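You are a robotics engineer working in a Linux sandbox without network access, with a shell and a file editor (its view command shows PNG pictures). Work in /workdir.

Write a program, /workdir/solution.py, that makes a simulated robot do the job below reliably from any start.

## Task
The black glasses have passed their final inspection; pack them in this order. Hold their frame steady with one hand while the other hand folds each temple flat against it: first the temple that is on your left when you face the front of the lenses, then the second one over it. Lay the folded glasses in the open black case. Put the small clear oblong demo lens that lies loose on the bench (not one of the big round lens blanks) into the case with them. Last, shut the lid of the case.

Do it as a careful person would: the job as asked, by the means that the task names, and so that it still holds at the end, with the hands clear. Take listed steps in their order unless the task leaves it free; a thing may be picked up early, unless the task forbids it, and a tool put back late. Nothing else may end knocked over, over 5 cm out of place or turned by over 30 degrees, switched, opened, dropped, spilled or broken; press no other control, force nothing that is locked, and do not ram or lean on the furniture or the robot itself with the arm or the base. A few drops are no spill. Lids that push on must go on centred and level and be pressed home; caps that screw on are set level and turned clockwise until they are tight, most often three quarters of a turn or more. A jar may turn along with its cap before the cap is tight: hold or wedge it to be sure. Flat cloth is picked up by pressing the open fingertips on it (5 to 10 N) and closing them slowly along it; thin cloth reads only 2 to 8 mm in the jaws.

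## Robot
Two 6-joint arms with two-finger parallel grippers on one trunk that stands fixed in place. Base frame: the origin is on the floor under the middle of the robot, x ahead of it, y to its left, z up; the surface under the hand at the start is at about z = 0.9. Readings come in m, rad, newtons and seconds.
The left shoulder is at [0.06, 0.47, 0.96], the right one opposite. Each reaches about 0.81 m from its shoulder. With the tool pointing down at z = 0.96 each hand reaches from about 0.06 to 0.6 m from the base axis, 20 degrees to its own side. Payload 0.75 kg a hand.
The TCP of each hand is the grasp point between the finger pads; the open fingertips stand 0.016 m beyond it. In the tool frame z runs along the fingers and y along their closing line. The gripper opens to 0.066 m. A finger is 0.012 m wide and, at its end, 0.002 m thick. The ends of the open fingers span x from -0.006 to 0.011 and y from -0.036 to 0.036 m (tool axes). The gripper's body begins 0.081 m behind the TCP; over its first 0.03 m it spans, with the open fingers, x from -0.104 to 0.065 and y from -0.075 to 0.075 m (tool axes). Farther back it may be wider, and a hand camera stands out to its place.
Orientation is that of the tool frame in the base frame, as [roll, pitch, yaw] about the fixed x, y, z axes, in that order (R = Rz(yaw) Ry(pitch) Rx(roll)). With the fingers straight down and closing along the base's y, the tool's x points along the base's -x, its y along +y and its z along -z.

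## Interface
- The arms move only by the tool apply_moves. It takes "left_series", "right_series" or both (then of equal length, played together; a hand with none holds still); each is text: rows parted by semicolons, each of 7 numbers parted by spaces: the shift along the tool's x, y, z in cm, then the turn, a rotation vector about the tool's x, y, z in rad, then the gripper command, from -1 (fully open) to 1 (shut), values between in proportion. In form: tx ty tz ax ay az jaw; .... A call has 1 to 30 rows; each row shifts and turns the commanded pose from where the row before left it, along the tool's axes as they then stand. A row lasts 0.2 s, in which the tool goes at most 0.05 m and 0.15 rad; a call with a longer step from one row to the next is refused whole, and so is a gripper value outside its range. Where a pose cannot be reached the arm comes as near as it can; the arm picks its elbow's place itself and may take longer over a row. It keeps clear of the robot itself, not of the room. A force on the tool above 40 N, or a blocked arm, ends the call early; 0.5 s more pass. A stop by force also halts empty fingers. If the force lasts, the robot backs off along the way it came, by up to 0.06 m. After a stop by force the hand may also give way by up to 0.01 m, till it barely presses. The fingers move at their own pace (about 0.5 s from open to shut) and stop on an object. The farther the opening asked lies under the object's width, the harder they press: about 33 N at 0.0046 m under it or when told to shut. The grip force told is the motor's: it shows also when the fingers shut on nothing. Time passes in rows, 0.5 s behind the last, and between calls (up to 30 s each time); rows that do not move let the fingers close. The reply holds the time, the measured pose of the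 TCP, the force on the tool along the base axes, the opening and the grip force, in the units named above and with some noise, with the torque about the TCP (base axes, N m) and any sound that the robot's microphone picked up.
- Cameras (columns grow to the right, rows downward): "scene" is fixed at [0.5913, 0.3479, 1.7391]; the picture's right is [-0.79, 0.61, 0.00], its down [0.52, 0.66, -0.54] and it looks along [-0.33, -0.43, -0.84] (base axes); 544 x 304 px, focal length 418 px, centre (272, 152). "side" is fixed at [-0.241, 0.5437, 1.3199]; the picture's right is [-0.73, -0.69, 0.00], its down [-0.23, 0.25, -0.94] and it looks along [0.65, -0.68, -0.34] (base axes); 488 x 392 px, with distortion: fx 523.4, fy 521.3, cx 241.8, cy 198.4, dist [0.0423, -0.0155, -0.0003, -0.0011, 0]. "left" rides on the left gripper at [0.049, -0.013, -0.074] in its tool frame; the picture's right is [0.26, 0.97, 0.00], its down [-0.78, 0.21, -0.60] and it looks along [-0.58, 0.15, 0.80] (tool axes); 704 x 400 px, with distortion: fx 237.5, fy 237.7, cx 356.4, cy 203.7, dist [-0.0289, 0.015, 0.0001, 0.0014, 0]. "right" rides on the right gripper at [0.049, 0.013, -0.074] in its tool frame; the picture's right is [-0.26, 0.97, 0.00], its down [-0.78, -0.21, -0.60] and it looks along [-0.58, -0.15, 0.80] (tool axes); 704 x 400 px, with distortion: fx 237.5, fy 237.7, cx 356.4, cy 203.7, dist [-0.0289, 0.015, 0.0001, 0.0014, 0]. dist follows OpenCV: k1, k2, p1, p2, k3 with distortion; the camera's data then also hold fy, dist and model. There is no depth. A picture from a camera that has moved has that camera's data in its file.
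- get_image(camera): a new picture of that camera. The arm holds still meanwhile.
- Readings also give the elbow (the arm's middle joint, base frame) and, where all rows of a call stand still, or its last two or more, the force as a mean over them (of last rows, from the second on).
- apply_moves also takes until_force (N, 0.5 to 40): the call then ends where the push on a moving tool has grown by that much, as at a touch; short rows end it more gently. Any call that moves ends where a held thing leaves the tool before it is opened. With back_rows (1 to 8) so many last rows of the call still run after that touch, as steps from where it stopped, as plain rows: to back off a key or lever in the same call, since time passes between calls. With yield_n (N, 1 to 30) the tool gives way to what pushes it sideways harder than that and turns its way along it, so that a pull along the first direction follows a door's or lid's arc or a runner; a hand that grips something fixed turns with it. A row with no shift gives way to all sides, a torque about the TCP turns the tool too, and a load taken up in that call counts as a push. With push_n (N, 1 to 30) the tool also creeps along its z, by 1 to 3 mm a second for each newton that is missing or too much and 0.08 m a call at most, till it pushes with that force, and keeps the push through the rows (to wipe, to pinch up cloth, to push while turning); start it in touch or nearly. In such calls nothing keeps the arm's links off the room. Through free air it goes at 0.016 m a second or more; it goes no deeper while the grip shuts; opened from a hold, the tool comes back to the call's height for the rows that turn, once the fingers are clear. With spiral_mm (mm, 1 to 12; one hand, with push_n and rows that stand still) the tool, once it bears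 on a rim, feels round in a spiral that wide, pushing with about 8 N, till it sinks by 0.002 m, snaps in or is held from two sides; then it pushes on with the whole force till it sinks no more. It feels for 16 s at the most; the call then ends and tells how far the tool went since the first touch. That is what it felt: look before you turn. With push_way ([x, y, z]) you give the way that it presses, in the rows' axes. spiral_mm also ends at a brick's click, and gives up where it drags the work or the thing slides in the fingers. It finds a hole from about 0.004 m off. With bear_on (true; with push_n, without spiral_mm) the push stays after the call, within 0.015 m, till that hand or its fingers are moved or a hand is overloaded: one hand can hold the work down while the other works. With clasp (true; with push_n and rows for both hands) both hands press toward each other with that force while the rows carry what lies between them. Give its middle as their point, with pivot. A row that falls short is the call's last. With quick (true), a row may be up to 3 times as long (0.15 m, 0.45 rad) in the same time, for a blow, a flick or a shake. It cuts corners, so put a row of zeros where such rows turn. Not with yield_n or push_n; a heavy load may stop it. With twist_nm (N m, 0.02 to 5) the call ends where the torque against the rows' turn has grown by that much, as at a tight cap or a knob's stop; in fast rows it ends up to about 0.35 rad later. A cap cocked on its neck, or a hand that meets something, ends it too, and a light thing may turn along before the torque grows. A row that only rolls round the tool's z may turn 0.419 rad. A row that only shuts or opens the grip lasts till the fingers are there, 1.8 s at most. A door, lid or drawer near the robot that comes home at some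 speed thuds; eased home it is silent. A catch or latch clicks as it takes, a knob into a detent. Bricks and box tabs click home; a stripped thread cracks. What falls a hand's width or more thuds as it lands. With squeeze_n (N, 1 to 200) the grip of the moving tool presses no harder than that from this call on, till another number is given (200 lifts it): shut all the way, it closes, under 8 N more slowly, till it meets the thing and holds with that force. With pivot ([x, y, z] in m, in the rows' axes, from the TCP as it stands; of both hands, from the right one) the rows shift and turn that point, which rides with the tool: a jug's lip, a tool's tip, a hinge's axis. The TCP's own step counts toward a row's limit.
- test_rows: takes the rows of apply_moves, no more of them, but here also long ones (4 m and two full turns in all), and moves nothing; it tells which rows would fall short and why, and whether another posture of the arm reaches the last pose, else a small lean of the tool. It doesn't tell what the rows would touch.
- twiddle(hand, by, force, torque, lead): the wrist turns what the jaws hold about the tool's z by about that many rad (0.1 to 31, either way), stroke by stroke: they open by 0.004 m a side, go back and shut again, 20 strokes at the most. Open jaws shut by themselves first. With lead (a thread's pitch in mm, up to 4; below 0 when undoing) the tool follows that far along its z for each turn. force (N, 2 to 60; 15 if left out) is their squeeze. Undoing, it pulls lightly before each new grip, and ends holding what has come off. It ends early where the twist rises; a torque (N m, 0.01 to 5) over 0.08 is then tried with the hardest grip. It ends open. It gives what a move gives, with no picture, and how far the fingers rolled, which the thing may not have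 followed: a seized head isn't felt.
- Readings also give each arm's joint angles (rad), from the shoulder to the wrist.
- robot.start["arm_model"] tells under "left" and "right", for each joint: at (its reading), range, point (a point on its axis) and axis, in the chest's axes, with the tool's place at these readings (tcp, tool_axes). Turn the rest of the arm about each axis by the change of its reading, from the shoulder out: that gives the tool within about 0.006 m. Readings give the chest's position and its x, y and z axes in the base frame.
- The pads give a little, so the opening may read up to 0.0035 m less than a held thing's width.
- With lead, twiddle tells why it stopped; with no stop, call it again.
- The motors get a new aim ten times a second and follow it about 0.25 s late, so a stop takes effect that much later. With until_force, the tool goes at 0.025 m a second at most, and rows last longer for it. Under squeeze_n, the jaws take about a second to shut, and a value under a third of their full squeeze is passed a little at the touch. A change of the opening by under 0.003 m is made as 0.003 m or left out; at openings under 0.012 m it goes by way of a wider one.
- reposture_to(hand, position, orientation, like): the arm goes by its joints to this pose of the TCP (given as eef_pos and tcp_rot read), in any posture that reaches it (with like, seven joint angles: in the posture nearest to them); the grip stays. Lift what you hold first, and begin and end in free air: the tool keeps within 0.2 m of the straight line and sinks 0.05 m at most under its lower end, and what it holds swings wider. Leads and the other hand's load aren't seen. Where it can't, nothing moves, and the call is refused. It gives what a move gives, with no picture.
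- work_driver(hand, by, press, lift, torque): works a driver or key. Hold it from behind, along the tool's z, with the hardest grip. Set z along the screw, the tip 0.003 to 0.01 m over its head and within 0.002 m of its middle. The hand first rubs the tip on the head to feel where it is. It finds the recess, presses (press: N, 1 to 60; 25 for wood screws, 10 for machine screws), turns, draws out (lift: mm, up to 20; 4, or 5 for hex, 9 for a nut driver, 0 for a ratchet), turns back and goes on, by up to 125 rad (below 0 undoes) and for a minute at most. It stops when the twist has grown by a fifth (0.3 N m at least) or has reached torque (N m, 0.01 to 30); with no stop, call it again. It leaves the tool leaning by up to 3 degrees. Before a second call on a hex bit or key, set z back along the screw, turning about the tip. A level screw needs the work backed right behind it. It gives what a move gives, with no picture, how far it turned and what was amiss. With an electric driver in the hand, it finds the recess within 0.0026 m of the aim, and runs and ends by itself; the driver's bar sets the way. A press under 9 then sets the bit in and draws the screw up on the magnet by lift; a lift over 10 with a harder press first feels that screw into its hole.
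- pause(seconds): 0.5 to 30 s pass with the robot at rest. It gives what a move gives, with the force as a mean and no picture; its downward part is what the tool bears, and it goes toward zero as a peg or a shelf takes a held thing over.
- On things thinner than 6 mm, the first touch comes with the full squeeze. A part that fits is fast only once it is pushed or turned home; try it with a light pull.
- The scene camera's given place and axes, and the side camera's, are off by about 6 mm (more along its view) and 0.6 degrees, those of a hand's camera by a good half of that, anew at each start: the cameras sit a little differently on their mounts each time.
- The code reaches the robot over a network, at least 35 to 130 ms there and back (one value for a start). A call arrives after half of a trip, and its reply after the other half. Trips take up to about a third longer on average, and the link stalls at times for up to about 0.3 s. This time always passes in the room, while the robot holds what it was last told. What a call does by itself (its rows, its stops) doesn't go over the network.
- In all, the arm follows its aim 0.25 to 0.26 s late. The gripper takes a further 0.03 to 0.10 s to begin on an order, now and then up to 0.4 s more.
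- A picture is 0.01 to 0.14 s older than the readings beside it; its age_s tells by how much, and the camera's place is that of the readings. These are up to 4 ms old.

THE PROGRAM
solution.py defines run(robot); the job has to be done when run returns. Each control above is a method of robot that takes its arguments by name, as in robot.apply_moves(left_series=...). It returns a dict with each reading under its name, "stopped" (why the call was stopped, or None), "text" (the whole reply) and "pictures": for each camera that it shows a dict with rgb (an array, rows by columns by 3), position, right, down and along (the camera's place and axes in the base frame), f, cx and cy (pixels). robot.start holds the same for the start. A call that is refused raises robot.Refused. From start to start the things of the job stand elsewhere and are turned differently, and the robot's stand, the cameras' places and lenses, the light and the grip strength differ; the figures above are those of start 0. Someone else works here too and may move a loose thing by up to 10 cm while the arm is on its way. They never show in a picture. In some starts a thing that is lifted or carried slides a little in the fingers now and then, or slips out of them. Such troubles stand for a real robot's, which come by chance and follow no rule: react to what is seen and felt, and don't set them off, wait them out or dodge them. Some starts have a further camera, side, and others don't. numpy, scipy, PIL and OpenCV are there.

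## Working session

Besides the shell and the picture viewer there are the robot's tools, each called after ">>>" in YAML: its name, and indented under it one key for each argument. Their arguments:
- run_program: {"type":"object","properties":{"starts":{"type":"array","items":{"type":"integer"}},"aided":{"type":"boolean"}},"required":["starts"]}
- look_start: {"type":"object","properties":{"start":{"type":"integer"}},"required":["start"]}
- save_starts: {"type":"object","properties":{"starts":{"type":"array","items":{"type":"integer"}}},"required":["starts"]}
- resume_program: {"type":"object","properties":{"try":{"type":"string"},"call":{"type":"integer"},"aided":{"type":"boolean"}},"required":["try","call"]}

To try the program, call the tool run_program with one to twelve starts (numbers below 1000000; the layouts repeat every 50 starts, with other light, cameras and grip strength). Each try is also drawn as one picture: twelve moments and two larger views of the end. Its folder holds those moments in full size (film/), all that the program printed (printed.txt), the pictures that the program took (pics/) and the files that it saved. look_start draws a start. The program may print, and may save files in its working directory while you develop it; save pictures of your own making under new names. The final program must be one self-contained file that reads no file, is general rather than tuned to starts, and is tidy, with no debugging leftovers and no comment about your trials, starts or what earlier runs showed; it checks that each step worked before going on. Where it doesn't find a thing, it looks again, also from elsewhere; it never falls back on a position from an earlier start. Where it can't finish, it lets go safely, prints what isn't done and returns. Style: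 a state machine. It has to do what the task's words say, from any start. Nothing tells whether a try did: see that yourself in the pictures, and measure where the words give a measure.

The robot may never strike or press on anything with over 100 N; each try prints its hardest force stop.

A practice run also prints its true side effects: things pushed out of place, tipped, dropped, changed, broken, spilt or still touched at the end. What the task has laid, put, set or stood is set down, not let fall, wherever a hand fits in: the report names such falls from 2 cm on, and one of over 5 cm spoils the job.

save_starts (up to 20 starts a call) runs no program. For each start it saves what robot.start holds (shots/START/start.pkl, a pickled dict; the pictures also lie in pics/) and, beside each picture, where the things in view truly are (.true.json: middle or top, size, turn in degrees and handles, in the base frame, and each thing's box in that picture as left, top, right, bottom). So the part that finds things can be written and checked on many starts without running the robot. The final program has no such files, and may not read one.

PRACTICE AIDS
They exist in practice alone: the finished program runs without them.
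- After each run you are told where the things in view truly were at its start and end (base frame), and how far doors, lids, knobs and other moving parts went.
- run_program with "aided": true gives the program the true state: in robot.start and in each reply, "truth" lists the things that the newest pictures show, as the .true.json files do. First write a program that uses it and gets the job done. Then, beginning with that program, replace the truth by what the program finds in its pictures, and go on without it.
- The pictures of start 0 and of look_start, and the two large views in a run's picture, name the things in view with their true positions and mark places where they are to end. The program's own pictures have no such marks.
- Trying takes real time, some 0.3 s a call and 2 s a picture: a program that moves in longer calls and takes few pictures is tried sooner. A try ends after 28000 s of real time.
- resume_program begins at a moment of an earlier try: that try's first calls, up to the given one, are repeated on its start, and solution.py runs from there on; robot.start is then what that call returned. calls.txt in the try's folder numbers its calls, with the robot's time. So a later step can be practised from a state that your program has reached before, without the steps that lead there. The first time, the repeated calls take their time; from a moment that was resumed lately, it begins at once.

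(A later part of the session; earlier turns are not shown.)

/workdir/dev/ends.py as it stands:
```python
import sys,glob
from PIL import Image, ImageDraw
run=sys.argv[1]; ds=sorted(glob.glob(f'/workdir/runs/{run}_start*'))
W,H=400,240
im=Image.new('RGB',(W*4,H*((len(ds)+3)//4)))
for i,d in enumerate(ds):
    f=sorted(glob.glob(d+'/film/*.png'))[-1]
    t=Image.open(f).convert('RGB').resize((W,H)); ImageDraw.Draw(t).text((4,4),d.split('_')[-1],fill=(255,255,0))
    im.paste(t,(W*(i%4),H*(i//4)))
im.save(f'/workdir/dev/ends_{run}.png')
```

>>> run_program:
  starts: [4035,4036,4037,4038,4039,4040,4041,4042,4043,4044,4045,4046]

```text
start 4035: the program ran to its end; ended at 327 s after 168 calls; force stops 0; side effects: none; picture: runs/057_start4035/film.png
truly, at the start (base frame, m): glasses middle [0.404, -0.049, 0.918], turned -84.0 degrees; left temple middle [0.468, 0.028, 0.907], turned to 0.0 degrees (shut 0.0, open 89.0); right temple middle [0.482, -0.111, 0.907], turned to 0.0 degrees (shut 0.0, open 89.0); black glasses case top [0.379, 0.265, 0.903], turned 9.0 degrees; demo lens middle [0.461, -0.163, 0.902], turned 170.0 degrees; glasses case middle [0.379, 0.267, 0.915], turned 9.0 degrees; black case lid middle [0.367, 0.341, 0.946], turned to 138.0 degrees (shut 0.0, open 138.0); order card middle [0.591, -0.467, 1.148], turned -89.0 degrees; lens cloth middle [0.412, -0.575, 0.901], its own corners [[0.4, -0.501, 0.903], [0.348, -0.615, 0.902], [0.423, -0.647, 0.903], [0.473, -0.534, 0.9]], 97% lying open; used lens block middle [0.484, -0.605, 0.904], turned -90.0 degrees; spray button middle [0.62, 0.114, 0.982], slid to -0.0 (shut 0.0, open 0.005); lens spray middle [0.62, 0.114, 0.938], turned -90.0 degrees
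truly, at the end (base frame, m): glasses middle [0.383, 0.251, 0.921], turned 9.0 degrees; left temple middle [0.38, 0.261, 0.91], turned to 89.0 degrees (shut 0.0, open 89.0); right temple middle [0.383, 0.266, 0.91], turned to 85.1 degrees (shut 0.0, open 89.0); black glasses case top [0.379, 0.258, 0.903], turned 9.0 degrees; demo lens middle [0.377, 0.276, 0.911], turned 10.0 degrees; glasses case middle [0.379, 0.259, 0.915], turned 9.0 degrees; black case lid middle [0.379, 0.259, 0.944], turned to 0.2 degrees (shut 0.0, open 138.0); lens cloth middle [0.412, -0.575, 0.901], its own corners [[0.4, -0.501, 0.903], [0.348, -0.615, 0.902], [0.423, -0.647, 0.903], [0.473, -0.534, 0.9]], 97% lying open; order card middle [0.591, -0.467, 1.148], turned -89.0 degrees; used lens block middle [0.484, -0.605, 0.904], turned -90.0 degrees; paper towel middle [0.517, 0.641, 0.902], its own corners [[0.433, 0.753, 0.904], [0.424, 0.535, 0.901], [0.6, 0.527, 0.9], [0.61, 0.746, 0.9]], 100% lying open
truly, parts that move: left temple turns from 0 (shut) to 89 (open) degrees: 0 at the start, 0 to 89 on the way, 89 at the end; right temple turns from 0 (shut) to 89 (open) degrees: 0 at the start, 0 to 85.2 on the way, 85.1 at the end; black case lid turns from 0 (shut) to 138 (open) degrees: 138 at the start, 0.2 to 138 on the way, 0.2 at the end; spray button slides from 0 (shut) to 5 (open) mm: -0 at the start, -0 to -0 on the way, -0 at the end; pliers handle turns from 0 (shut) to 30 (open) degrees: 0 at the start, 0 to 0 on the way, 0 at the end; edger window slides from 0 (shut) to 200 (open) mm: -0 at the start, -0 to -0 on the way, -0 at the end
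The glasses and the lens are packed, and the case is shut.

start 4036: the program ran to its end; ended at 394 s after 204 calls; force stops 0; side effects: case was pushed out of place; picture: runs/057_start4036/film.png
truly, at the start (base frame, m): glasses middle [0.366, -0.08, 0.918], turned -93.0 degrees; left temple middle [0.441, -0.014, 0.907], turned to 0.0 degrees (shut 0.0, open 89.0); right temple middle [0.433, -0.154, 0.907], turned to 0.0 degrees (shut 0.0, open 89.0); black glasses case top [0.543, 0.217, 0.924], turned -44.0 degrees; demo lens middle [0.403, -0.339, 0.902], turned 156.0 degrees; glasses case middle [0.549, 0.223, 0.932], turned -44.0 degrees; black case lid middle [0.603, 0.279, 0.905], turned to 138.0 degrees (shut 0.0, open 138.0)
truly, at the end (base frame, m): glasses middle [0.518, 0.11, 0.921], turned -17.0 degrees; left temple middle [0.52, 0.12, 0.91], turned to 89.0 degrees (shut 0.0, open 89.0); right temple middle [0.525, 0.123, 0.91], turned to 85.1 degrees (shut 0.0, open 89.0); black glasses case top [0.522, 0.12, 0.903], turned -15.0 degrees; demo lens middle [0.527, 0.137, 0.91], turned 165.0 degrees; glasses case middle [0.523, 0.121, 0.915], turned -15.0 degrees; black case lid middle [0.523, 0.121, 0.944], turned to 0.2 degrees (shut 0.0, open 138.0); lens cloth middle [0.462, -0.625, 0.901], its own corners [[0.45, -0.551, 0.903], [0.398, -0.665, 0.902], [0.473, -0.697, 0.903], [0.522, -0.584, 0.9]], 97% lying open; order card middle [0.641, -0.517, 1.148], turned -89.0 degrees; paper towel middle [0.567, 0.59, 0.902], its own corners [[0.483, 0.703, 0.904], [0.474, 0.485, 0.901], [0.651, 0.477, 0.9], [0.66, 0.696, 0.9]], 100% lying open
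truly, parts that move: left temple turns from 0 (shut) to 89 (open) degrees: 0 at the start, 0 to 89 on the way, 89 at the end; right temple turns from 0 (shut) to 89 (open) degrees: 0 at the start, 0 to 85.2 on the way, 85.1 at the end; black case lid turns from 0 (shut) to 138 (open) degrees: 138 at the start, 0.2 to 138 on the way, 0.2 at the end; spray button slides from 0 (shut) to 5 (open) mm: -0 at the start, -0 to -0 on the way, -0 at the end; pliers handle turns from 0 (shut) to 30 (open) degrees: 0 at the start, 0 to 0 on the way, 0 at the end; edger window slides from 0 (shut) to 200 (open) mm: -0 at the start, -0 to -0 on the way, -0 at the end
RIGHT_CASE: lost track of the case: seen elsewhere
The glasses and the lens are packed, and the case is shut.

start 4037: the program ran to its end; ended at 335 s after 187 calls; force stops 0; side effects: none; picture: runs/057_start4037/film.png
truly, at the start (base frame, m): glasses middle [0.275, -0.036, 0.918], turned -94.0 degrees; left temple middle [0.35, 0.029, 0.907], turned to 0.0 degrees (shut 0.0, open 89.0); right temple middle [0.342, -0.11, 0.907], turned to 0.0 degrees (shut 0.0, open 89.0); black glasses case top [0.394, 0.224, 0.903], turned -174.0 degrees; demo lens middle [0.378, -0.211, 0.902], turned -154.0 degrees; glasses case middle [0.394, 0.222, 0.915], turned -174.0 degrees; black case lid middle [0.402, 0.147, 0.946], turned to 138.0 degrees (shut 0.0, open 138.0); spray button middle [0.57, 0.114, 0.982], slid to -0.0 (shut 0.0, open 0.005); lens spray middle [0.57, 0.114, 0.938], turned -90.0 degrees; lens envelope middle [0.547, -0.07, 0.9], turned -92.0 degrees; lens envelope middle [0.548, 0.022, 0.9], turned -92.0 degrees; lid middle [0.656, 0.05, 1.037], turned -82.0 degrees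; precision screwdriver middle [0.609, 0.072, 0.904], turned -29.0 degrees; rinse bottle middle [0.656, 0.05, 0.97], turned -82.0 degrees
truly, at the end (base frame, m): glasses middle [0.391, 0.243, 0.921], turned -176.0 degrees; left temple middle [0.393, 0.233, 0.91], turned to 88.9 degrees (shut 0.0, open 89.0); right temple middle [0.389, 0.228, 0.91], turned to 85.0 degrees (shut 0.0, open 89.0); black glasses case top [0.393, 0.232, 0.903], turned -175.0 degrees; demo lens middle [0.395, 0.214, 0.91], turned -174.0 degrees; glasses case middle [0.394, 0.231, 0.915], turned -175.0 degrees; black case lid middle [0.394, 0.231, 0.944], turned to 0.2 degrees (shut 0.0, open 138.0); lens cloth middle [0.362, -0.575, 0.901], its own corners [[0.35, -0.501, 0.903], [0.298, -0.615, 0.902], [0.373, -0.647, 0.903], [0.422, -0.534, 0.9]], 97% lying open; order card middle [0.541, -0.467, 1.148], turned -89.0 degrees; used lens block middle [0.434, -0.605, 0.904], turned -90.0 degrees; paper towel middle [0.467, 0.64, 0.902], its own corners [[0.383, 0.753, 0.904], [0.374, 0.535, 0.901], [0.551, 0.527, 0.9], [0.56, 0.746, 0.9]], 100% lying open; spray button middle [0.57, 0.114, 0.982], slid to -0.0 (shut 0.0, open 0.005); lens spray middle [0.57, 0.114, 0.938], turned -90.0 degrees
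truly, parts that move: left temple turns from 0 (shut) to 89 (open) degrees: 0 at the start, 0 to 89 on the way, 88.9 at the end; right temple turns from 0 (shut) to 89 (open) degrees: 0 at the start, 0 to 85.2 on the way, 85 at the end; black case lid turns from 0 (shut) to 138 (open) degrees: 138 at the start, 0.2 to 138 on the way, 0.2 at the end; spray button slides from 0 (shut) to 5 (open) mm: -0 at the start, -0 to -0 on the way, -0 at the end; pliers handle turns from 0 (shut) to 30 (open) degrees: 0 at the start, 0 to 0 on the way, 0 at the end
The glasses and the lens are packed, and the case is shut.

start 4038: the program ran to its end; ended at 472 s after 276 calls; force stops 0; side effects: none; picture: runs/057_start4038/film.png
truly, at the start (base frame, m): glasses middle [0.456, -0.127, 0.918], turned -107.0 degrees; left temple middle [0.544, -0.081, 0.907], turned to 0.0 degrees (shut 0.0, open 89.0); right temple middle [0.504, -0.215, 0.907], turned to 0.0 degrees (shut 0.0, open 89.0); black glasses case top [0.556, 0.182, 0.903], turned -163.0 degrees; demo lens middle [0.517, -0.291, 0.902], turned -158.0 degrees; glasses case middle [0.557, 0.18, 0.915], turned -163.0 degrees; black case lid middle [0.579, 0.108, 0.946], turned to 138.0 degrees (shut 0.0, open 138.0); spray button middle [0.67, 0.014, 0.982], slid to -0.0 (shut 0.0, open 0.005)
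truly, at the end (base frame, m): glasses middle [0.57, 0.215, 0.921], turned 15.0 degrees; left temple middle [0.566, 0.225, 0.91], turned to 88.9 degrees (shut 0.0, open 89.0); right temple middle [0.569, 0.23, 0.91], turned to 85.0 degrees (shut 0.0, open 89.0); black glasses case top [0.569, 0.23, 0.903], turned -167.0 degrees; demo lens middle [0.566, 0.242, 0.911], turned -163.0 degrees; glasses case middle [0.569, 0.228, 0.915], turned -167.0 degrees; black case lid middle [0.569, 0.229, 0.944], turned to -0.0 degrees (shut 0.0, open 138.0); paper towel middle [0.567, 0.54, 0.902], its own corners [[0.483, 0.653, 0.904], [0.474, 0.435, 0.901], [0.651, 0.427, 0.9], [0.66, 0.646, 0.9]], 100% lying open; lens cloth middle [0.462, -0.675, 0.901], its own corners [[0.45, -0.601, 0.903], [0.398, -0.715, 0.902], [0.473, -0.747, 0.903], [0.522, -0.634, 0.9]], 97% lying open
truly, parts that move: left temple turns from 0 (shut) to 89 (open) degrees: 0 at the start, 0 to 89 on the way, 88.9 at the end; right temple turns from 0 (shut) to 89 (open) degrees: 0 at the start, 0 to 85.2 on the way, 85 at the end; black case lid turns from 0 (shut) to 138 (open) degrees: 138 at the start, -0 to 138 on the way, -0 at the end; spray button slides from 0 (shut) to 5 (open) mm: -0 at the start, -0 to -0 on the way, -0 at the end; pliers handle turns from 0 (shut) to 30 (open) degrees: 0 at the start, 0 to 0 on the way, 0 at the end; edger window slides from 0 (shut) to 200 (open) mm: -0 at the start, -0 to -0 on the way, -0 at the end
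SET_DOWN: a move was cut short: stopped in row 1 (right hand): the held thing left the tool; the commanded pose is now the measured one
RECOVER: lost track of the glasses: slipped out of the fingers
TAKE_GLASSES: a move was cut short: stopped in row 4 (right hand): the held thing left the tool; the commanded pose is now the measured one
RECOVER: lost track of the glasses: slipped out of the fingers
STOW_GLASSES: lost track of the case: seen elsewhere
TAKE_LENS: lost track of the demo lens: seen elsewhere
The glasses and the lens are packed, and the case is shut.

start 4039: the program ran to its end; ended at 386 s after 220 calls; force stops 0; side effects: none; picture: runs/057_start4039/film.png
truly, at the start (base frame, m): glasses middle [0.377, -0.067, 0.918], turned -140.0 degrees; left temple middle [0.476, -0.076, 0.907], turned to 0.0 degrees (shut 0.0, open 89.0); right temple middle [0.37, -0.167, 0.907], turned to 0.0 degrees (shut 0.0, open 89.0); black glasses case top [0.456, 0.245, 0.903], turned -42.0 degrees; demo lens middle [0.424, -0.185, 0.902], turned -1.0 degrees; glasses case middle [0.457, 0.246, 0.915], turned -42.0 degrees; black case lid middle [0.507, 0.303, 0.946], turned to 138.0 degrees (shut 0.0, open 138.0); spray button middle [0.62, 0.064, 0.982], slid to -0.0 (shut 0.0, open 0.005); lens spray middle [0.62, 0.064, 0.938], turned -90.0 degrees; lens envelope middle [0.597, -0.12, 0.9], turned -92.0 degrees; lens envelope middle [0.598, -0.028, 0.9], turned -92.0 degrees
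truly, at the end (base frame, m): glasses middle [0.441, 0.227, 0.921], turned -44.0 degrees; left temple middle [0.447, 0.236, 0.91], turned to 89.0 degrees (shut 0.0, open 89.0); right temple middle [0.453, 0.236, 0.91], turned to 85.1 degrees (shut 0.0, open 89.0); black glasses case top [0.45, 0.234, 0.903], turned -42.0 degrees; demo lens middle [0.461, 0.247, 0.91], turned 141.0 degrees; glasses case middle [0.451, 0.235, 0.915], turned -42.0 degrees; black case lid middle [0.45, 0.235, 0.944], turned to 0.2 degrees (shut 0.0, open 138.0); lens cloth middle [0.412, -0.625, 0.901], its own corners [[0.4, -0.551, 0.903], [0.348, -0.665, 0.902], [0.423, -0.697, 0.903], [0.472, -0.584, 0.9]], 97% lying open; order card middle [0.591, -0.517, 1.148], turned -89.0 degrees; paper towel middle [0.517, 0.59, 0.902], its own corners [[0.433, 0.703, 0.904], [0.424, 0.485, 0.901], [0.601, 0.477, 0.9], [0.61, 0.696, 0.9]], 100% lying open
truly, parts that move: left temple turns from 0 (shut) to 89 (open) degrees: 0 at the start, 0 to 89 on the way, 89 at the end; right temple turns from 0 (shut) to 89 (open) degrees: 0 at the start, 0 to 85.2 on the way, 85.1 at the end; black case lid turns from 0 (shut) to 138 (open) degrees: 138 at the start, 0.2 to 138 on the way, 0.2 at the end; spray button slides from 0 (shut) to 5 (open) mm: -0 at the start, -0 to -0 on the way, -0 at the end; pliers handle turns from 0 (shut) to 30 (open) degrees: 0 at the start, 0 to 0 on the way, 0 at the end; edger window slides from 0 (shut) to 200 (open) mm: -0 at the start, -0 to -0 on the way, -0 at the end; edger start button slides from 0 (shut) to 2 (open) mm: -0 at the start, -0 to -0 on the way, -0 at the end
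TAKE_GLASSES: lost track of the glasses: slipped out of the fingers
The glasses and the lens are packed, and the case is shut.

start 4040: the program ran to its end; ended at 405 s after 225 calls; force stops 0; side effects: none; picture: runs/057_start4040/film.png
truly, at the start (base frame, m): glasses middle [0.447, -0.124, 0.918], turned -89.0 degrees; left temple middle [0.516, -0.052, 0.907], turned to 0.0 degrees (shut 0.0, open 89.0); right temple middle [0.52, -0.192, 0.907], turned to 0.0 degrees (shut 0.0, open 89.0); black glasses case top [0.519, 0.203, 0.903], turned -31.0 degrees; demo lens middle [0.518, -0.29, 0.902], turned 155.0 degrees; glasses case middle [0.52, 0.204, 0.915], turned -31.0 degrees; black case lid middle [0.559, 0.269, 0.946], turned to 138.0 degrees (shut 0.0, open 138.0); spray button middle [0.67, 0.014, 0.982], slid to -0.0 (shut 0.0, open 0.005)
truly, at the end (base frame, m): glasses middle [0.511, 0.184, 0.921], turned -26.0 degrees; left temple middle [0.514, 0.194, 0.91], turned to 89.0 degrees (shut 0.0, open 89.0); right temple middle [0.521, 0.197, 0.91], turned to 84.6 degrees (shut 0.0, open 89.0); black glasses case top [0.516, 0.191, 0.903], turned -28.0 degrees; demo lens middle [0.521, 0.21, 0.911], turned -25.0 degrees; glasses case middle [0.517, 0.193, 0.915], turned -28.0 degrees; black case lid middle [0.517, 0.192, 0.944], turned to 0.2 degrees (shut 0.0, open 138.0); paper towel middle [0.567, 0.541, 0.902], its own corners [[0.483, 0.653, 0.904], [0.474, 0.435, 0.901], [0.65, 0.427, 0.9], [0.66, 0.646, 0.9]], 100% lying open; lens cloth middle [0.462, -0.675, 0.901], its own corners [[0.45, -0.601, 0.903], [0.398, -0.715, 0.902], [0.473, -0.747, 0.903], [0.523, -0.634, 0.9]], 97% lying open
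truly, parts that move: left temple turns from 0 (shut) to 89 (open) degrees: 0 at the start, 0 to 89 on the way, 89 at the end; right temple turns from 0 (shut) to 89 (open) degrees: 0 at the start, 0 to 84.6 on the way, 84.6 at the end; black case lid turns from 0 (shut) to 138 (open) degrees: 138 at the start, 0.2 to 138 on the way, 0.2 at the end; spray button slides from 0 (shut) to 5 (open) mm: -0 at the start, -0 to -0 on the way, -0 at the end; pliers handle turns from 0 (shut) to 30 (open) degrees: 0 at the start, 0 to 0 on the way, 0 at the end; edger window slides from 0 (shut) to 200 (open) mm: -0 at the start, -0 to -0 on the way, -0 at the end; edger start button slides from 0 (shut) to 2 (open) mm: -0 at the start, -0 to -0 on the way, -0 at the end
TAKE_GLASSES: a move was cut short: stopped in row 4 (right hand): the held thing left the tool; the commanded pose is now the measured one
RECOVER: lost track of the glasses: slipped out of the fingers
FOLD_FIRST: the temple does not lie flat
FOLD_FIRST: the free hand cannot reach the temple
The glasses and the lens are packed, and the case is shut.

start 4041: the program ran to its end; ended at 582 s after 301 calls; force stops 0; side effects: none; picture: runs/057_start4041/film.png
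truly, at the start (base frame, m): glasses middle [0.383, -0.04, 0.918], turned -93.0 degrees; left temple middle [0.459, 0.026, 0.907], turned to -0.0 degrees (shut 0.0, open 89.0); right temple middle [0.451, -0.113, 0.907], turned to 0.0 degrees (shut 0.0, open 89.0); black glasses case top [0.414, 0.128, 0.903], turned -156.0 degrees; demo lens middle [0.411, -0.175, 0.902], turned -58.0 degrees; glasses case middle [0.414, 0.127, 0.915], turned -156.0 degrees; black case lid middle [0.446, 0.058, 0.946], turned to 138.0 degrees (shut 0.0, open 138.0); spray button middle [0.57, 0.114, 0.982], slid to -0.0 (shut 0.0, open 0.005); lens spray middle [0.57, 0.114, 0.938], turned -90.0 degrees; lens envelope middle [0.547, -0.07, 0.9], turned -92.0 degrees; lens envelope middle [0.548, 0.022, 0.9], turned -92.0 degrees; lid middle [0.656, 0.05, 1.037], turned -82.0 degrees; order card middle [0.541, -0.467, 1.148], turned -89.0 degrees; precision screwdriver middle [0.609, 0.072, 0.904], turned -29.0 degrees
truly, at the end (base frame, m): glasses middle [0.412, 0.152, 0.921], turned -169.0 degrees; left temple middle [0.416, 0.142, 0.91], turned to 89.0 degrees (shut 0.0, open 89.0); right temple middle [0.413, 0.137, 0.91], turned to 85.1 degrees (shut 0.0, open 89.0); black glasses case top [0.415, 0.143, 0.903], turned -169.0 degrees; demo lens middle [0.417, 0.125, 0.911], turned 13.0 degrees; glasses case middle [0.415, 0.142, 0.915], turned -169.0 degrees; black case lid middle [0.415, 0.142, 0.944], turned to 0.2 degrees (shut 0.0, open 138.0); lens cloth middle [0.362, -0.575, 0.901], its own corners [[0.35, -0.501, 0.903], [0.298, -0.615, 0.902], [0.373, -0.647, 0.903], [0.422, -0.534, 0.9]], 97% lying open; order card middle [0.541, -0.467, 1.148], turned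 -89.0 degrees; paper towel middle [0.467, 0.64, 0.902], its own corners [[0.383, 0.753, 0.904], [0.374, 0.535, 0.901], [0.551, 0.527, 0.9], [0.56, 0.746, 0.9]], 100% lying open; spray button middle [0.57, 0.114, 0.982], slid to -0.0 (shut 0.0, open 0.005); lens spray middle [0.57, 0.114, 0.938], turned -90.0 degrees
truly, parts that move: left temple turns from 0 (shut) to 89 (open) degrees: -0 at the start, -0 to 89 on the way, 89 at the end; right temple turns from 0 (shut) to 89 (open) degrees: 0 at the start, 0 to 85.2 on the way, 85.1 at the end; black case lid turns from 0 (shut) to 138 (open) degrees: 138 at the start, 0.2 to 138 on the way, 0.2 at the end; spray button slides from 0 (shut) to 5 (open) mm: -0 at the start, -0 to -0 on the way, -0 at the end; pliers handle turns from 0 (shut) to 30 (open) degrees: 0 at the start, 0 to 0 on the way, 0 at the end
STOW_GLASSES: lost track of the case: seen elsewhere
TAKE_GLASSES: the left hand is held up
TAKE_LENS: lost track of the demo lens: seen elsewhere
The glasses and the lens are packed, and the case is shut.

start 4042: the program ran to its end; ended at 460 s after 249 calls; force stops 0; side effects: none; picture: runs/057_start4042/film.png
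truly, at the start (base frame, m): glasses middle [0.287, -0.127, 0.918], turned -84.0 degrees; left temple middle [0.35, -0.05, 0.907], turned to 0.0 degrees (shut 0.0, open 89.0); right temple middle [0.365, -0.189, 0.907], turned to 0.0 degrees (shut 0.0, open 89.0); black glasses case top [0.408, 0.115, 0.903], turned 149.0 degrees; demo lens middle [0.385, -0.25, 0.902], turned -73.0 degrees; glasses case middle [0.407, 0.114, 0.915], turned 149.0 degrees; black case lid middle [0.369, 0.048, 0.946], turned to 138.0 degrees (shut 0.0, open 138.0); paper towel middle [0.467, 0.541, 0.902], its own corners [[0.383, 0.653, 0.904], [0.374, 0.435, 0.901], [0.55, 0.427, 0.9], [0.56, 0.646, 0.9]], 100% lying open; edger window middle [0.621, 0.547, 1.207], slid to -0.0 (shut 0.0, open 0.2); lens envelope middle [0.547, -0.17, 0.9], turned -91.0 degrees; lens envelope middle [0.548, -0.078, 0.9], turned -92.0 degrees; spray button middle [0.57, 0.014, 0.982], slid to -0.0 (shut 0.0, open 0.005); lid middle [0.656, -0.05, 1.037], turned -82.0 degrees; lens spray middle [0.57, 0.014, 0.938], turned -90.0 degrees; rinse bottle middle [0.656, -0.05, 0.97], turned -82.0 degrees; backing strip middle [0.634, -0.296, 0.9], turned -94.0 degrees
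truly, at the end (base frame, m): glasses middle [0.407, 0.115, 0.921], turned -31.0 degrees; left temple middle [0.411, 0.125, 0.91], turned to 89.0 degrees (shut 0.0, open 89.0); right temple middle [0.417, 0.127, 0.91], turned to 85.2 degrees (shut 0.0, open 89.0); black glasses case top [0.415, 0.128, 0.903], turned 151.0 degrees; demo lens middle [0.422, 0.139, 0.91], turned -28.0 degrees; glasses case middle [0.414, 0.127, 0.915], turned 151.0 degrees; black case lid middle [0.414, 0.127, 0.944], turned to 0.2 degrees (shut 0.0, open 138.0); paper towel middle [0.467, 0.541, 0.902], its own corners [[0.383, 0.653, 0.904], [0.374, 0.435, 0.901], [0.55, 0.427, 0.9], [0.56, 0.646, 0.9]], 100% lying open; order card middle [0.541, -0.567, 1.148], turned -89.0 degrees; lens cloth middle [0.362, -0.675, 0.901], its own corners [[0.35, -0.601, 0.903], [0.298, -0.715, 0.902], [0.373, -0.747, 0.903], [0.423, -0.634, 0.9]], 97% lying open; lens envelope middle [0.547, -0.17, 0.9], turned -91.0 degrees; edger window middle [0.621, 0.547, 1.207], slid to -0.0 (shut 0.0, open 0.2); backing strip middle [0.634, -0.296, 0.9], turned -94.0 degrees; pliers handle middle [0.639, -0.295, 0.905], turned to 0.0 degrees (shut 0.0, open 30.0)
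truly, parts that move: left temple turns from 0 (shut) to 89 (open) degrees: 0 at the start, 0 to 89 on the way, 89 at the end; right temple turns from 0 (shut) to 89 (open) degrees: 0 at the start, 0 to 85.2 on the way, 85.2 at the end; black case lid turns from 0 (shut) to 138 (open) degrees: 138 at the start, 0.2 to 138 on the way, 0.2 at the end; edger window slides from 0 (shut) to 200 (open) mm: -0 at the start, -0 to -0 on the way, -0 at the end; spray button slides from 0 (shut) to 5 (open) mm: -0 at the start, -0 to -0 on the way, -0 at the end; pliers handle turns from 0 (shut) to 30 (open) degrees: 0 at the start, 0 to 0 on the way, 0 at the end
FOLD_SECOND: the glasses have turned in the fingers
TAKE_LENS: lost track of the demo lens: seen elsewhere
TAKE_LENS: the grip has missed: the fingers stopped 0 mm apart
TAKE_LENS: lost track of the demo lens: seen elsewhere
The glasses and the lens are packed, and the case is shut.

start 4043: the program ran to its end; ended at 407 s after 225 calls; force stops 0; side effects: none; picture: runs/057_start4043/film.png
truly, at the start (base frame, m): glasses middle [0.385, -0.068, 0.918], turned -91.0 degrees; left temple middle [0.457, 0.001, 0.907], turned to 0.0 degrees (shut 0.0, open 89.0); right temple middle [0.455, -0.139, 0.907], turned to 0.0 degrees (shut 0.0, open 89.0); black glasses case top [0.453, 0.135, 0.903], turned -37.0 degrees; demo lens middle [0.467, -0.226, 0.902], turned 52.0 degrees; glasses case middle [0.454, 0.136, 0.915], turned -37.0 degrees; black case lid middle [0.5, 0.196, 0.946], turned to 138.0 degrees (shut 0.0, open 138.0); spray button middle [0.62, 0.064, 0.982], slid to -0.0 (shut 0.0, open 0.005); lens spray middle [0.62, 0.064, 0.938], turned -90.0 degrees; lens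 envelope middle [0.597, -0.12, 0.9], turned -91.0 degrees; lens envelope middle [0.598, -0.028, 0.9], turned -92.0 degrees
truly, at the end (base frame, m): glasses middle [0.454, 0.136, 0.921], turned 144.0 degrees; left temple middle [0.45, 0.126, 0.91], turned to 89.0 degrees (shut 0.0, open 89.0); right temple middle [0.444, 0.125, 0.91], turned to 85.2 degrees (shut 0.0, open 89.0); black glasses case top [0.449, 0.129, 0.903], turned -38.0 degrees; demo lens middle [0.44, 0.118, 0.912], turned -36.0 degrees; glasses case middle [0.45, 0.13, 0.915], turned -38.0 degrees; black case lid middle [0.449, 0.13, 0.944], turned to 0.2 degrees (shut 0.0, open 138.0); lens cloth middle [0.412, -0.625, 0.901], its own corners [[0.4, -0.551, 0.903], [0.348, -0.665, 0.902], [0.423, -0.697, 0.903], [0.473, -0.584, 0.9]], 97% lying open; order card middle [0.591, -0.517, 1.148], turned -89.0 degrees; used lens block middle [0.484, -0.655, 0.904], turned -90.0 degrees
truly, parts that move: left temple turns from 0 (shut) to 89 (open) degrees: 0 at the start, 0 to 89 on the way, 89 at the end; right temple turns from 0 (shut) to 89 (open) degrees: 0 at the start, 0 to 85.2 on the way, 85.2 at the end; black case lid turns from 0 (shut) to 138 (open) degrees: 138 at the start, 0.2 to 138 on the way, 0.2 at the end; spray button slides from 0 (shut) to 5 (open) mm: -0 at the start, -0 to -0 on the way, -0 at the end; pliers handle turns from 0 (shut) to 30 (open) degrees: 0 at the start, 0 to 0 on the way, 0 at the end
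TAKE_LENS: lost track of the demo lens: seen elsewhere
The glasses and the lens are packed, and the case is shut.

start 4044: the program ran to its end; ended at 300 s after 166 calls; force stops 0; side effects: none; picture: runs/057_start4044/film.png
truly, at the start (base frame, m): glasses middle [0.34, -0.044, 0.918], turned -104.0 degrees; left temple middle [0.426, 0.007, 0.907], turned to 0.0 degrees (shut 0.0, open 89.0); right temple middle [0.393, -0.129, 0.907], turned to 0.0 degrees (shut 0.0, open 89.0); black glasses case top [0.314, 0.2, 0.903], turned 24.0 degrees; demo lens middle [0.402, -0.175, 0.902], turned -67.0 degrees; glasses case middle [0.313, 0.202, 0.915], turned 24.0 degrees; black case lid middle [0.282, 0.27, 0.946], turned to 138.0 degrees (shut 0.0, open 138.0); order card middle [0.541, -0.467, 1.148], turned -89.0 degrees; lens cloth middle [0.362, -0.575, 0.901], its own corners [[0.35, -0.501, 0.903], [0.298, -0.615, 0.902], [0.373, -0.647, 0.903], [0.423, -0.534, 0.9]], 97% lying open; used lens block middle [0.434, -0.605, 0.904], turned -90.0 degrees; spray button middle [0.57, 0.114, 0.982], slid to -0.0 (shut 0.0, open 0.005); lens spray middle [0.57, 0.114, 0.938], turned -90.0 degrees; lens envelope middle [0.548, 0.022, 0.9], turned -92.0 degrees; lid middle [0.656, 0.05, 1.037], turned -82.0 degrees; precision screwdriver middle [0.609, 0.072, 0.904], turned -29.0 degrees; rinse bottle middle [0.656, 0.05, 0.97], turned -82.0 degrees
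truly, at the end (base frame, m): glasses middle [0.317, 0.19, 0.921], turned 23.0 degrees; left temple middle [0.311, 0.199, 0.91], turned to 89.0 degrees (shut 0.0, open 89.0); right temple middle [0.313, 0.205, 0.91], turned to 85.2 degrees (shut 0.0, open 89.0); black glasses case top [0.314, 0.197, 0.903], turned 24.0 degrees; demo lens middle [0.306, 0.214, 0.911], turned -154.0 degrees; glasses case middle [0.314, 0.199, 0.915], turned 24.0 degrees; black case lid middle [0.314, 0.198, 0.944], turned to 0.2 degrees (shut 0.0, open 138.0); lens cloth middle [0.362, -0.575, 0.901], its own corners [[0.35, -0.501, 0.903], [0.298, -0.615, 0.902], [0.373, -0.647, 0.903], [0.423, -0.534, 0.9]], 97% lying open; order card middle [0.541, -0.467, 1.148], turned -89.0 degrees; used lens block middle [0.434, -0.605, 0.904], turned -90.0 degrees; paper towel middle [0.467, 0.641, 0.902], its own corners [[0.383, 0.753, 0.904], [0.374, 0.535, 0.901], [0.55, 0.527, 0.9], [0.56, 0.746, 0.9]], 100% lying open; spray button middle [0.57, 0.114, 0.982], slid to -0.0 (shut 0.0, open 0.005); lens spray middle [0.57, 0.114, 0.938], turned -90.0 degrees
truly, parts that move: left temple turns from 0 (shut) to 89 (open) degrees: 0 at the start, 0 to 89 on the way, 89 at the end; right temple turns from 0 (shut) to 89 (open) degrees: 0 at the start, 0 to 85.2 on the way, 85.2 at the end; black case lid turns from 0 (shut) to 138 (open) degrees: 138 at the start, 0.2 to 138 on the way, 0.2 at the end; spray button slides from 0 (shut) to 5 (open) mm: -0 at the start, -0 to -0 on the way, -0 at the end; pliers handle turns from 0 (shut) to 30 (open) degrees: 0 at the start, 0 to 0 on the way, 0 at the end
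The glasses and the lens are packed, and the case is shut.

start 4045: the program ran to its end; ended at 371 s after 190 calls; force stops 0; side effects: none; picture: runs/057_start4045/film.png
truly, at the start (base frame, m): glasses middle [0.287, -0.118, 0.918], turned -118.0 degrees; left temple middle [0.382, -0.089, 0.907], turned to 0.0 degrees (shut 0.0, open 89.0); right temple middle [0.317, -0.213, 0.907], turned to 0.0 degrees (shut 0.0, open 89.0); black glasses case top [0.364, 0.164, 0.903], turned -106.0 degrees; demo lens middle [0.363, -0.252, 0.902], turned 64.0 degrees; glasses case middle [0.366, 0.164, 0.915], turned -106.0 degrees; black case lid middle [0.438, 0.143, 0.946], turned to 138.0 degrees (shut 0.0, open 138.0); paper towel middle [0.467, 0.591, 0.902], its own corners [[0.383, 0.703, 0.904], [0.374, 0.485, 0.901], [0.55, 0.477, 0.9], [0.56, 0.696, 0.9]], 100% lying open; edger window middle [0.621, 0.597, 1.207], slid to -0.0 (shut 0.0, open 0.2); lens envelope middle [0.547, -0.12, 0.9], turned -91.0 degrees; lens envelope middle [0.548, -0.028, 0.9], turned -92.0 degrees; spray button middle [0.57, 0.064, 0.982], slid to -0.0 (shut 0.0, open 0.005); lid middle [0.656, 0.0, 1.037], turned -82.0 degrees; order card middle [0.541, -0.517, 1.148], turned -89.0 degrees; lens spray middle [0.57, 0.064, 0.938], turned -90.0 degrees; backing strip middle [0.634, -0.246, 0.9], turned -94.0 degrees
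truly, at the end (base frame, m): glasses middle [0.349, 0.172, 0.921], turned -105.0 degrees; left temple middle [0.36, 0.171, 0.91], turned to 89.0 degrees (shut 0.0, open 89.0); right temple middle [0.363, 0.166, 0.91], turned to 85.2 degrees (shut 0.0, open 89.0); black glasses case top [0.357, 0.171, 0.903], turned -106.0 degrees; demo lens middle [0.374, 0.166, 0.911], turned -104.0 degrees; glasses case middle [0.358, 0.171, 0.915], turned -106.0 degrees; black case lid middle [0.358, 0.171, 0.944], turned to 0.2 degrees (shut 0.0, open 138.0); lens cloth middle [0.362, -0.625, 0.901], its own corners [[0.35, -0.551, 0.903], [0.298, -0.665, 0.902], [0.373, -0.697, 0.903], [0.423, -0.584, 0.9]], 97% lying open; order card middle [0.541, -0.517, 1.148], turned -89.0 degrees; paper towel middle [0.467, 0.591, 0.902], its own corners [[0.383, 0.703, 0.904], [0.374, 0.485, 0.901], [0.55, 0.477, 0.9], [0.56, 0.696, 0.9]], 100% lying open; lens envelope middle [0.547, -0.12, 0.9], turned -91.0 degrees
truly, parts that move: left temple turns from 0 (shut) to 89 (open) degrees: 0 at the start, 0 to 89 on the way, 89 at the end; right temple turns from 0 (shut) to 89 (open) degrees: 0 at the start, 0 to 85.2 on the way, 85.2 at the end; black case lid turns from 0 (shut) to 138 (open) degrees: 138 at the start, 0.2 to 138 on the way, 0.2 at the end; edger window slides from 0 (shut) to 200 (open) mm: -0 at the start, -0 to -0 on the way, -0 at the end; spray button slides from 0 (shut) to 5 (open) mm: -0 at the start, -0 to -0 on the way, -0 at the end; pliers handle turns from 0 (shut) to 30 (open) degrees: 0 at the start, 0 to 0 on the way, 0 at the end
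SET_DOWN: a move was cut short: stopped in row 9 (right hand): the held thing left the tool; the commanded pose is now the measured one
RECOVER: lost track of the demo lens: slipped out of the fingers
SHUT_LID: lost track of the case: not seen in place
The glasses and the lens are packed, and the case is shut.

start 4046: the program ran to its end; ended at 385 s after 215 calls; force stops 0; side effects: none; picture: runs/057_start4046/film.png
truly, at the start (base frame, m): glasses middle [0.426, -0.053, 0.918], turned -81.0 degrees; left temple middle [0.486, 0.027, 0.907], turned to 0.0 degrees (shut 0.0, open 89.0); right temple middle [0.507, -0.112, 0.907], turned to 0.0 degrees (shut 0.0, open 89.0); black glasses case top [0.527, 0.249, 0.903], turned -91.0 degrees; demo lens middle [0.482, -0.206, 0.902], turned 11.0 degrees; glasses case middle [0.529, 0.249, 0.915], turned -91.0 degrees; black case lid middle [0.604, 0.248, 0.946], turned to 138.0 degrees (shut 0.0, open 138.0); spray button middle [0.67, 0.114, 0.982], slid to -0.0 (shut 0.0, open 0.005)
truly, at the end (base frame, m): glasses middle [0.526, 0.248, 0.921], turned -93.0 degrees; left temple middle [0.537, 0.249, 0.91], turned to 89.0 degrees (shut 0.0, open 89.0); right temple middle [0.541, 0.244, 0.91], turned to 85.2 degrees (shut 0.0, open 89.0); black glasses case top [0.532, 0.248, 0.903], turned -92.0 degrees; demo lens middle [0.551, 0.247, 0.911], turned 88.0 degrees; glasses case middle [0.533, 0.248, 0.915], turned -92.0 degrees; black case lid middle [0.533, 0.248, 0.944], turned to 0.2 degrees (shut 0.0, open 138.0); lens cloth middle [0.462, -0.575, 0.901], its own corners [[0.45, -0.501, 0.903], [0.398, -0.615, 0.902], [0.473, -0.647, 0.903], [0.523, -0.534, 0.9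]], 97% lying open; order card middle [0.641, -0.467, 1.148], turned -89.0 degrees
truly, parts that move: left temple turns from 0 (shut) to 89 (open) degrees: 0 at the start, 0 to 89 on the way, 89 at the end; right temple turns from 0 (shut) to 89 (open) degrees: 0 at the start, 0 to 85.2 on the way, 85.2 at the end; black case lid turns from 0 (shut) to 138 (open) degrees: 138 at the start, 0.2 to 138 on the way, 0.2 at the end; spray button slides from 0 (shut) to 5 (open) mm: -0 at the start, -0 to -0 on the way, -0 at the end; pliers handle turns from 0 (shut) to 30 (open) degrees: 0 at the start, 0 to 0 on the way, 0 at the end; edger window slides from 0 (shut) to 200 (open) mm: -0 at the start, -0 to -0 on the way, -0 at the end
The glasses and the lens are packed, and the case is shut.
```

```bash
cd /workdir; cp solution.py dev/solution_validated_057.py; python3 dev/ends.py 057; ls dev/ends_057.png; ls runs/057_start4036 runs/057_start4036/film; ls -d runs/*start*36 runs/*start*86
```

```text
dev/ends_057.png
runs/057_start4036:
calls.txt
film
film.png
pics
printed.txt
solution.py

runs/057_start4036/film:
00_0s.png
01_18s.png
02_68s.png
03_91s.png
04_107s.png
05_140s.png
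06_181s.png
07_213s.png
08_250s.png
09_298s.png
10_351s.png
11_394s.png
runs/021_start36
runs/022_start36
runs/032_start86
runs/033_start86
runs/039_start136
runs/057_start4036
```

View /workdir/runs/057_start4036/film.png

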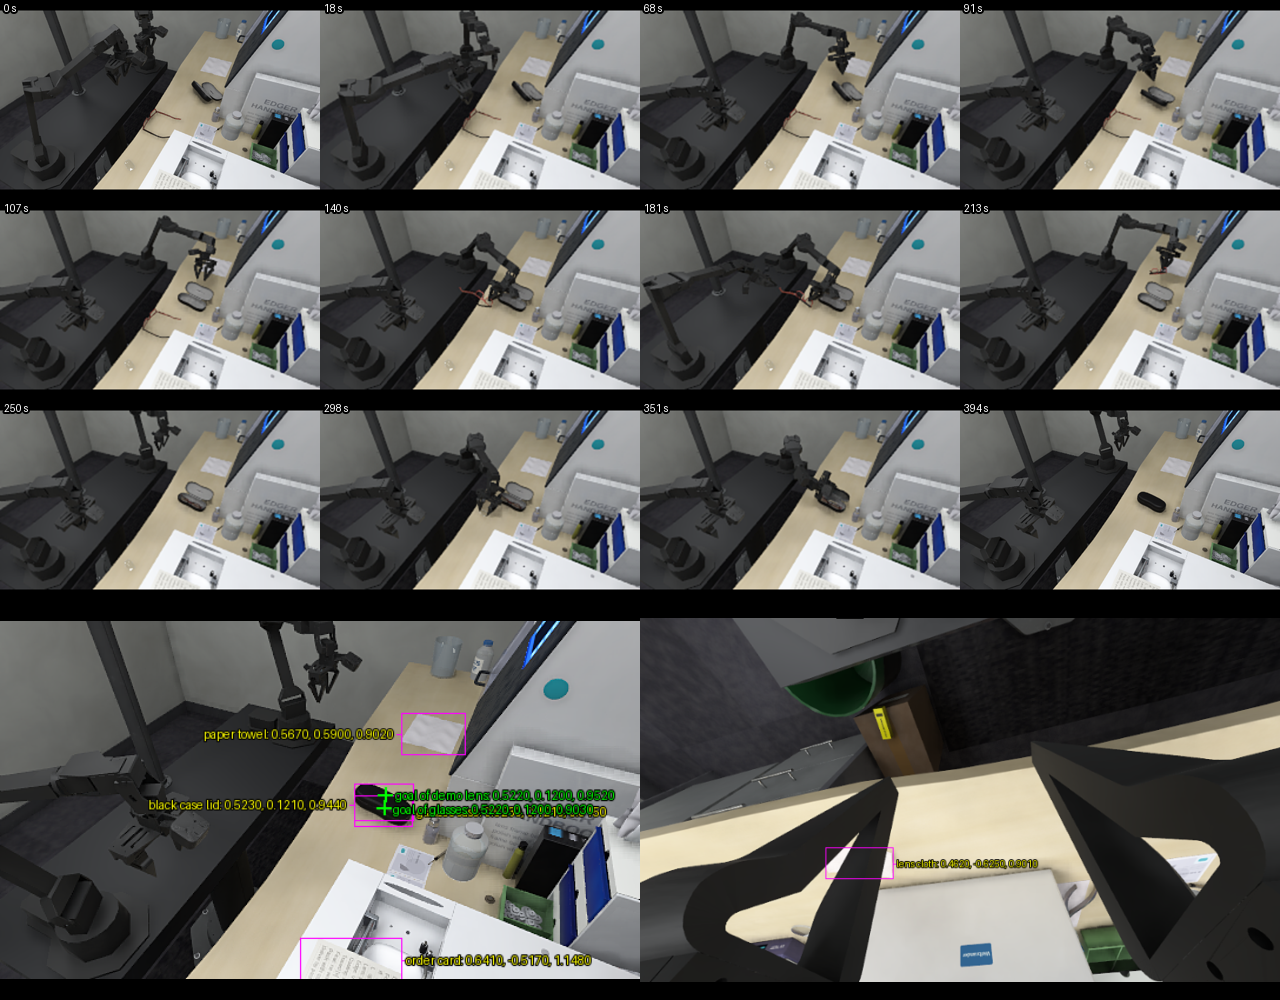

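```bash
cd /workdir; for r in runs/022_start36 runs/033_start86 runs/039_start136; do echo == $r; ls $r | tr '\n' ' '; echo; cat $r/printed.txt | head; grep -E "Case|RIGHT" $r/trace.txt | cut -c1-170 | head -40; done
```

```text
== runs/022_start36
calls.txt film film.png log.pkl pics printed.txt solution.py state_0.pkl state_110.pkl state_119.pkl state_130.pkl state_151.pkl state_169.pkl state_185.pkl state_202.pkl state_216.pkl state_24.pkl state_38.pkl state_47.pkl state_64.pkl state_78.pkl state_99.pkl trace.txt 
The glasses and the lens are packed.
  24   21   found Case [555.1 222.8 932.5] rot [-41.7  -0.3 -44.4] ang [139.4] sup 0.46/775
  24   21 RIGHT_CASE cpu 14 | sses [366 -80 918] y-93.0 t0 l 0.0 r 0.0 lens [ 403 -339  902] y156.0 t0 case [549 223 932] y-44.0 t42 b 138.0
  27   42   track Case [556.7 222.8 931.1] rot [-42.3  -0.1 -44.4] ang [139.5] sup 0.59/139 newest 0.59/139
  29   44   track Case [556.5 222.9 931.5] rot [-42.7   0.2 -44.4] ang [137.9] sup 0.58/253 newest 0.55/115
  38   60   lid Case [545.4 207.1 912.8] rot [ -0.1  -0.1 -39.2] ang [138.8] sup 0.68/501
  84  141   track Case [544.2 207.3 913.2] rot [ -0.6   0.4 -38.9] ang [138.5] sup 0.61/307 newest 0.54/158
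  86  148   track Case [544.2 206.5 913.6] rot [ -0.6   0.4 -39.5] ang [138.7] sup 0.62/91 newest 0.62/91
  89  150   track Case [544.8 205.7 914.4] rot [ -0.1   0.6 -39.1] ang [138.8] sup 0.66/153 newest 0.63/65
  99  167   track Case [544.8 206.3 912.7] rot [  0.4  -0.2 -39.3] ang [140.5] sup 0.70/483 newest 0.63/160
 134  219   track Case [544.3 207.6 912.6] rot [ -0.5  -0.1 -39.4] ang [138.4] sup 0.65/302 newest 0.60/159
 136  224   track Case [545.1 207.5 913.5] rot [ -0.4  -0.3 -39.3] ang [138.5] sup 0.80/117 newest 0.80/117
 140  228   track Case [545.  207.7 913.7] rot [ -0.5  -0.2 -39.2] ang [138.2] sup 0.81/219 newest 0.79/104
 151  244   track Case [545.5 206.7 912.5] rot [  0.2  -0.3 -39.2] ang [139.3] sup 0.65/505 newest 0.66/167
 154  255   track Case [544.2 205.7 913.7] rot [  0.4   0.1 -38.8] ang [139.6] sup 0.76/138 newest 0.76/138
 157  257   track Case [544.4 205.7 913.8] rot [  0.6   0.6 -38.7] ang [139.8] sup 0.79/240 newest 0.79/102
 169  278   lid Case [546.4 208.8 912.5] rot [  0.1  -0.1 -39.3] ang [117.1] sup 0.67/447
 171  282   track Case [544.4 209.3 913.9] rot [  0.5   0.4 -38.4] ang [116.8] sup 0.63/101 newest 0.63/101
 173  283   track Case [544.6 209.1 913.6] rot [  0.8   0.4 -38.5] ang [117.2] sup 0.68/165 newest 0.73/64
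 185  308   lid Case [537.6 200.6 912.4] rot [ -0.2  -0.1 -38.5] ang [92.7] sup 0.65/446
 187  312   track Case [538.7 200.9 912.3] rot [ -0.1   0.1 -38.3] ang [93.3] sup 0.60/113 newest 0.60/113
 190  315   track Case [537.6 201.1 913. ] rot [  0.2   0.2 -38.2] ang [93.3] sup 0.63/195 newest 0.63/82
 202  336   lid Case [537.2 201.7 912.4] rot [ -0.1  -0.  -38.9] ang [73.] sup 0.59/389
 204  343   track Case [538.3 202.4 912.2] rot [ -0.2   0.1 -38.6] ang [73.5] sup 0.58/45 newest 0.58/45
 207  345   track Case [537.9 202.6 913.8] rot [ -0.1  -0.2 -38.5] ang [73.3] sup 0.69/77 newest 0.77/32
 216  362   lid Case [537.6 202.2 913.2] rot [ -0.3  -0.1 -38.4] ang [0.] sup 0.00/0
== runs/033_start86
calls.txt film film.png log.pkl pics printed.txt solution.py trace.txt 
== runs/039_start136
calls.txt film film.png log.pkl pics printed.txt solution.py state_0.pkl state_110.pkl state_124.pkl state_130.pkl state_147.pkl state_158.pkl state_175.pkl state_185.pkl state_191.pkl state_211.pkl state_224.pkl state_24.pkl state_39.pkl state_41.pkl state_48.pkl state_53.pkl state_60.pkl state_63.pkl state_70.pkl state_82.pkl state_97.pkl trace.txt 
TAKE_GLASSES: lost track of the glasses: seen elsewhere
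TAKE_GLASSES: lost track of the glasses: seen elsewhere
TAKE_GLASSES: lost track of the glasses: seen elsewhere
The glasses and the lens are packed, and the case is shut.
  24   20   found Case [555.7 223.8 931.5] rot [-41.9  -0.1 -44.3] ang [138.8] sup 0.54/782
  24   20 RIGHT_CASE cpu 25 | sses [366 -80 918] y-93.0 t0 l 0.0 r 0.0 lens [ 403 -339  902] y156.0 t0 case [549 223 932] y-44.0 t42 b 138.0
  28   61   track Case [556.2 224.5 930.5] rot [-42.3  -0.2 -44.1] ang [137.8] sup 0.83/127 newest 0.83/127
  30   63   track Case [556.1 224.5 930.8] rot [-42.6  -0.1 -44.1] ang [137.4] sup 0.82/213 newest 0.74/86
  39   79   lid Case [544.8 208.9 913. ] rot [ -0.1   0.1 -40.2] ang [138.7] sup 0.83/485
 116  247   track Case [544.3 209.  912.8] rot [ -0.5   0.1 -40.2] ang [138.6] sup 0.71/293 newest 0.72/151
 118  253   track Case [543.4 209.2 913.1] rot [ -0.3   0.2 -41. ] ang [138.2] sup 0.80/88 newest 0.80/88
 120  255   track Case [543.1 209.4 912.8] rot [ -0.2   0.2 -41.1] ang [138.8] sup 0.73/141 newest 0.60/53
 130  272   track Case [544.7 209.  913.2] rot [  0.3  -0.  -40.2] ang [139.3] sup 0.66/524 newest 0.52/189
 177  347   track Case [544.4 209.1 912.6] rot [  0.2   0.2 -40.2] ang [138.5] sup 0.69/129 newest 0.69/129
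 180  350   track Case [544.4 209.2 912.8] rot [ -0.5   0.3 -40.2] ang [137.4] sup 0.67/241 newest 0.64/114
 191  363   track Case [544.4 209.2 913.2] rot [ -0.2   0.2 -40.2] ang [138.3] sup 0.68/489 newest 0.79/171
 193  369   track Case [545.  208.  913.1] rot [ -0.    0.2 -40. ] ang [139.7] sup 0.54/116 newest 0.54/116
 196  372   track Case [545.1 207.7 912.7] rot [  0.1   0.  -40. ] ang [139.8] sup 0.54/202 newest 0.51/86
 211  401   lid Case [543.4 206.4 912.4] rot [ -0.1  -0.1 -40.6] ang [76.3] sup 0.68/425
 213  406   track Case [544.7 210.7 914.3] rot [ -0.4  -0.3 -44.2] ang [76.4] sup 0.42/57 newest 0.42/57
 215  407   track Case [544.7 210.7 914.3] rot [ -0.4  -0.3 -44.2] ang [76.4] sup 0.42/57 newest 0.44/52
 224  424   lid Case [542.9 206.4 913.6] rot [ -0.5  -0.2 -40.3] ang [0.] sup 0.00/0
```

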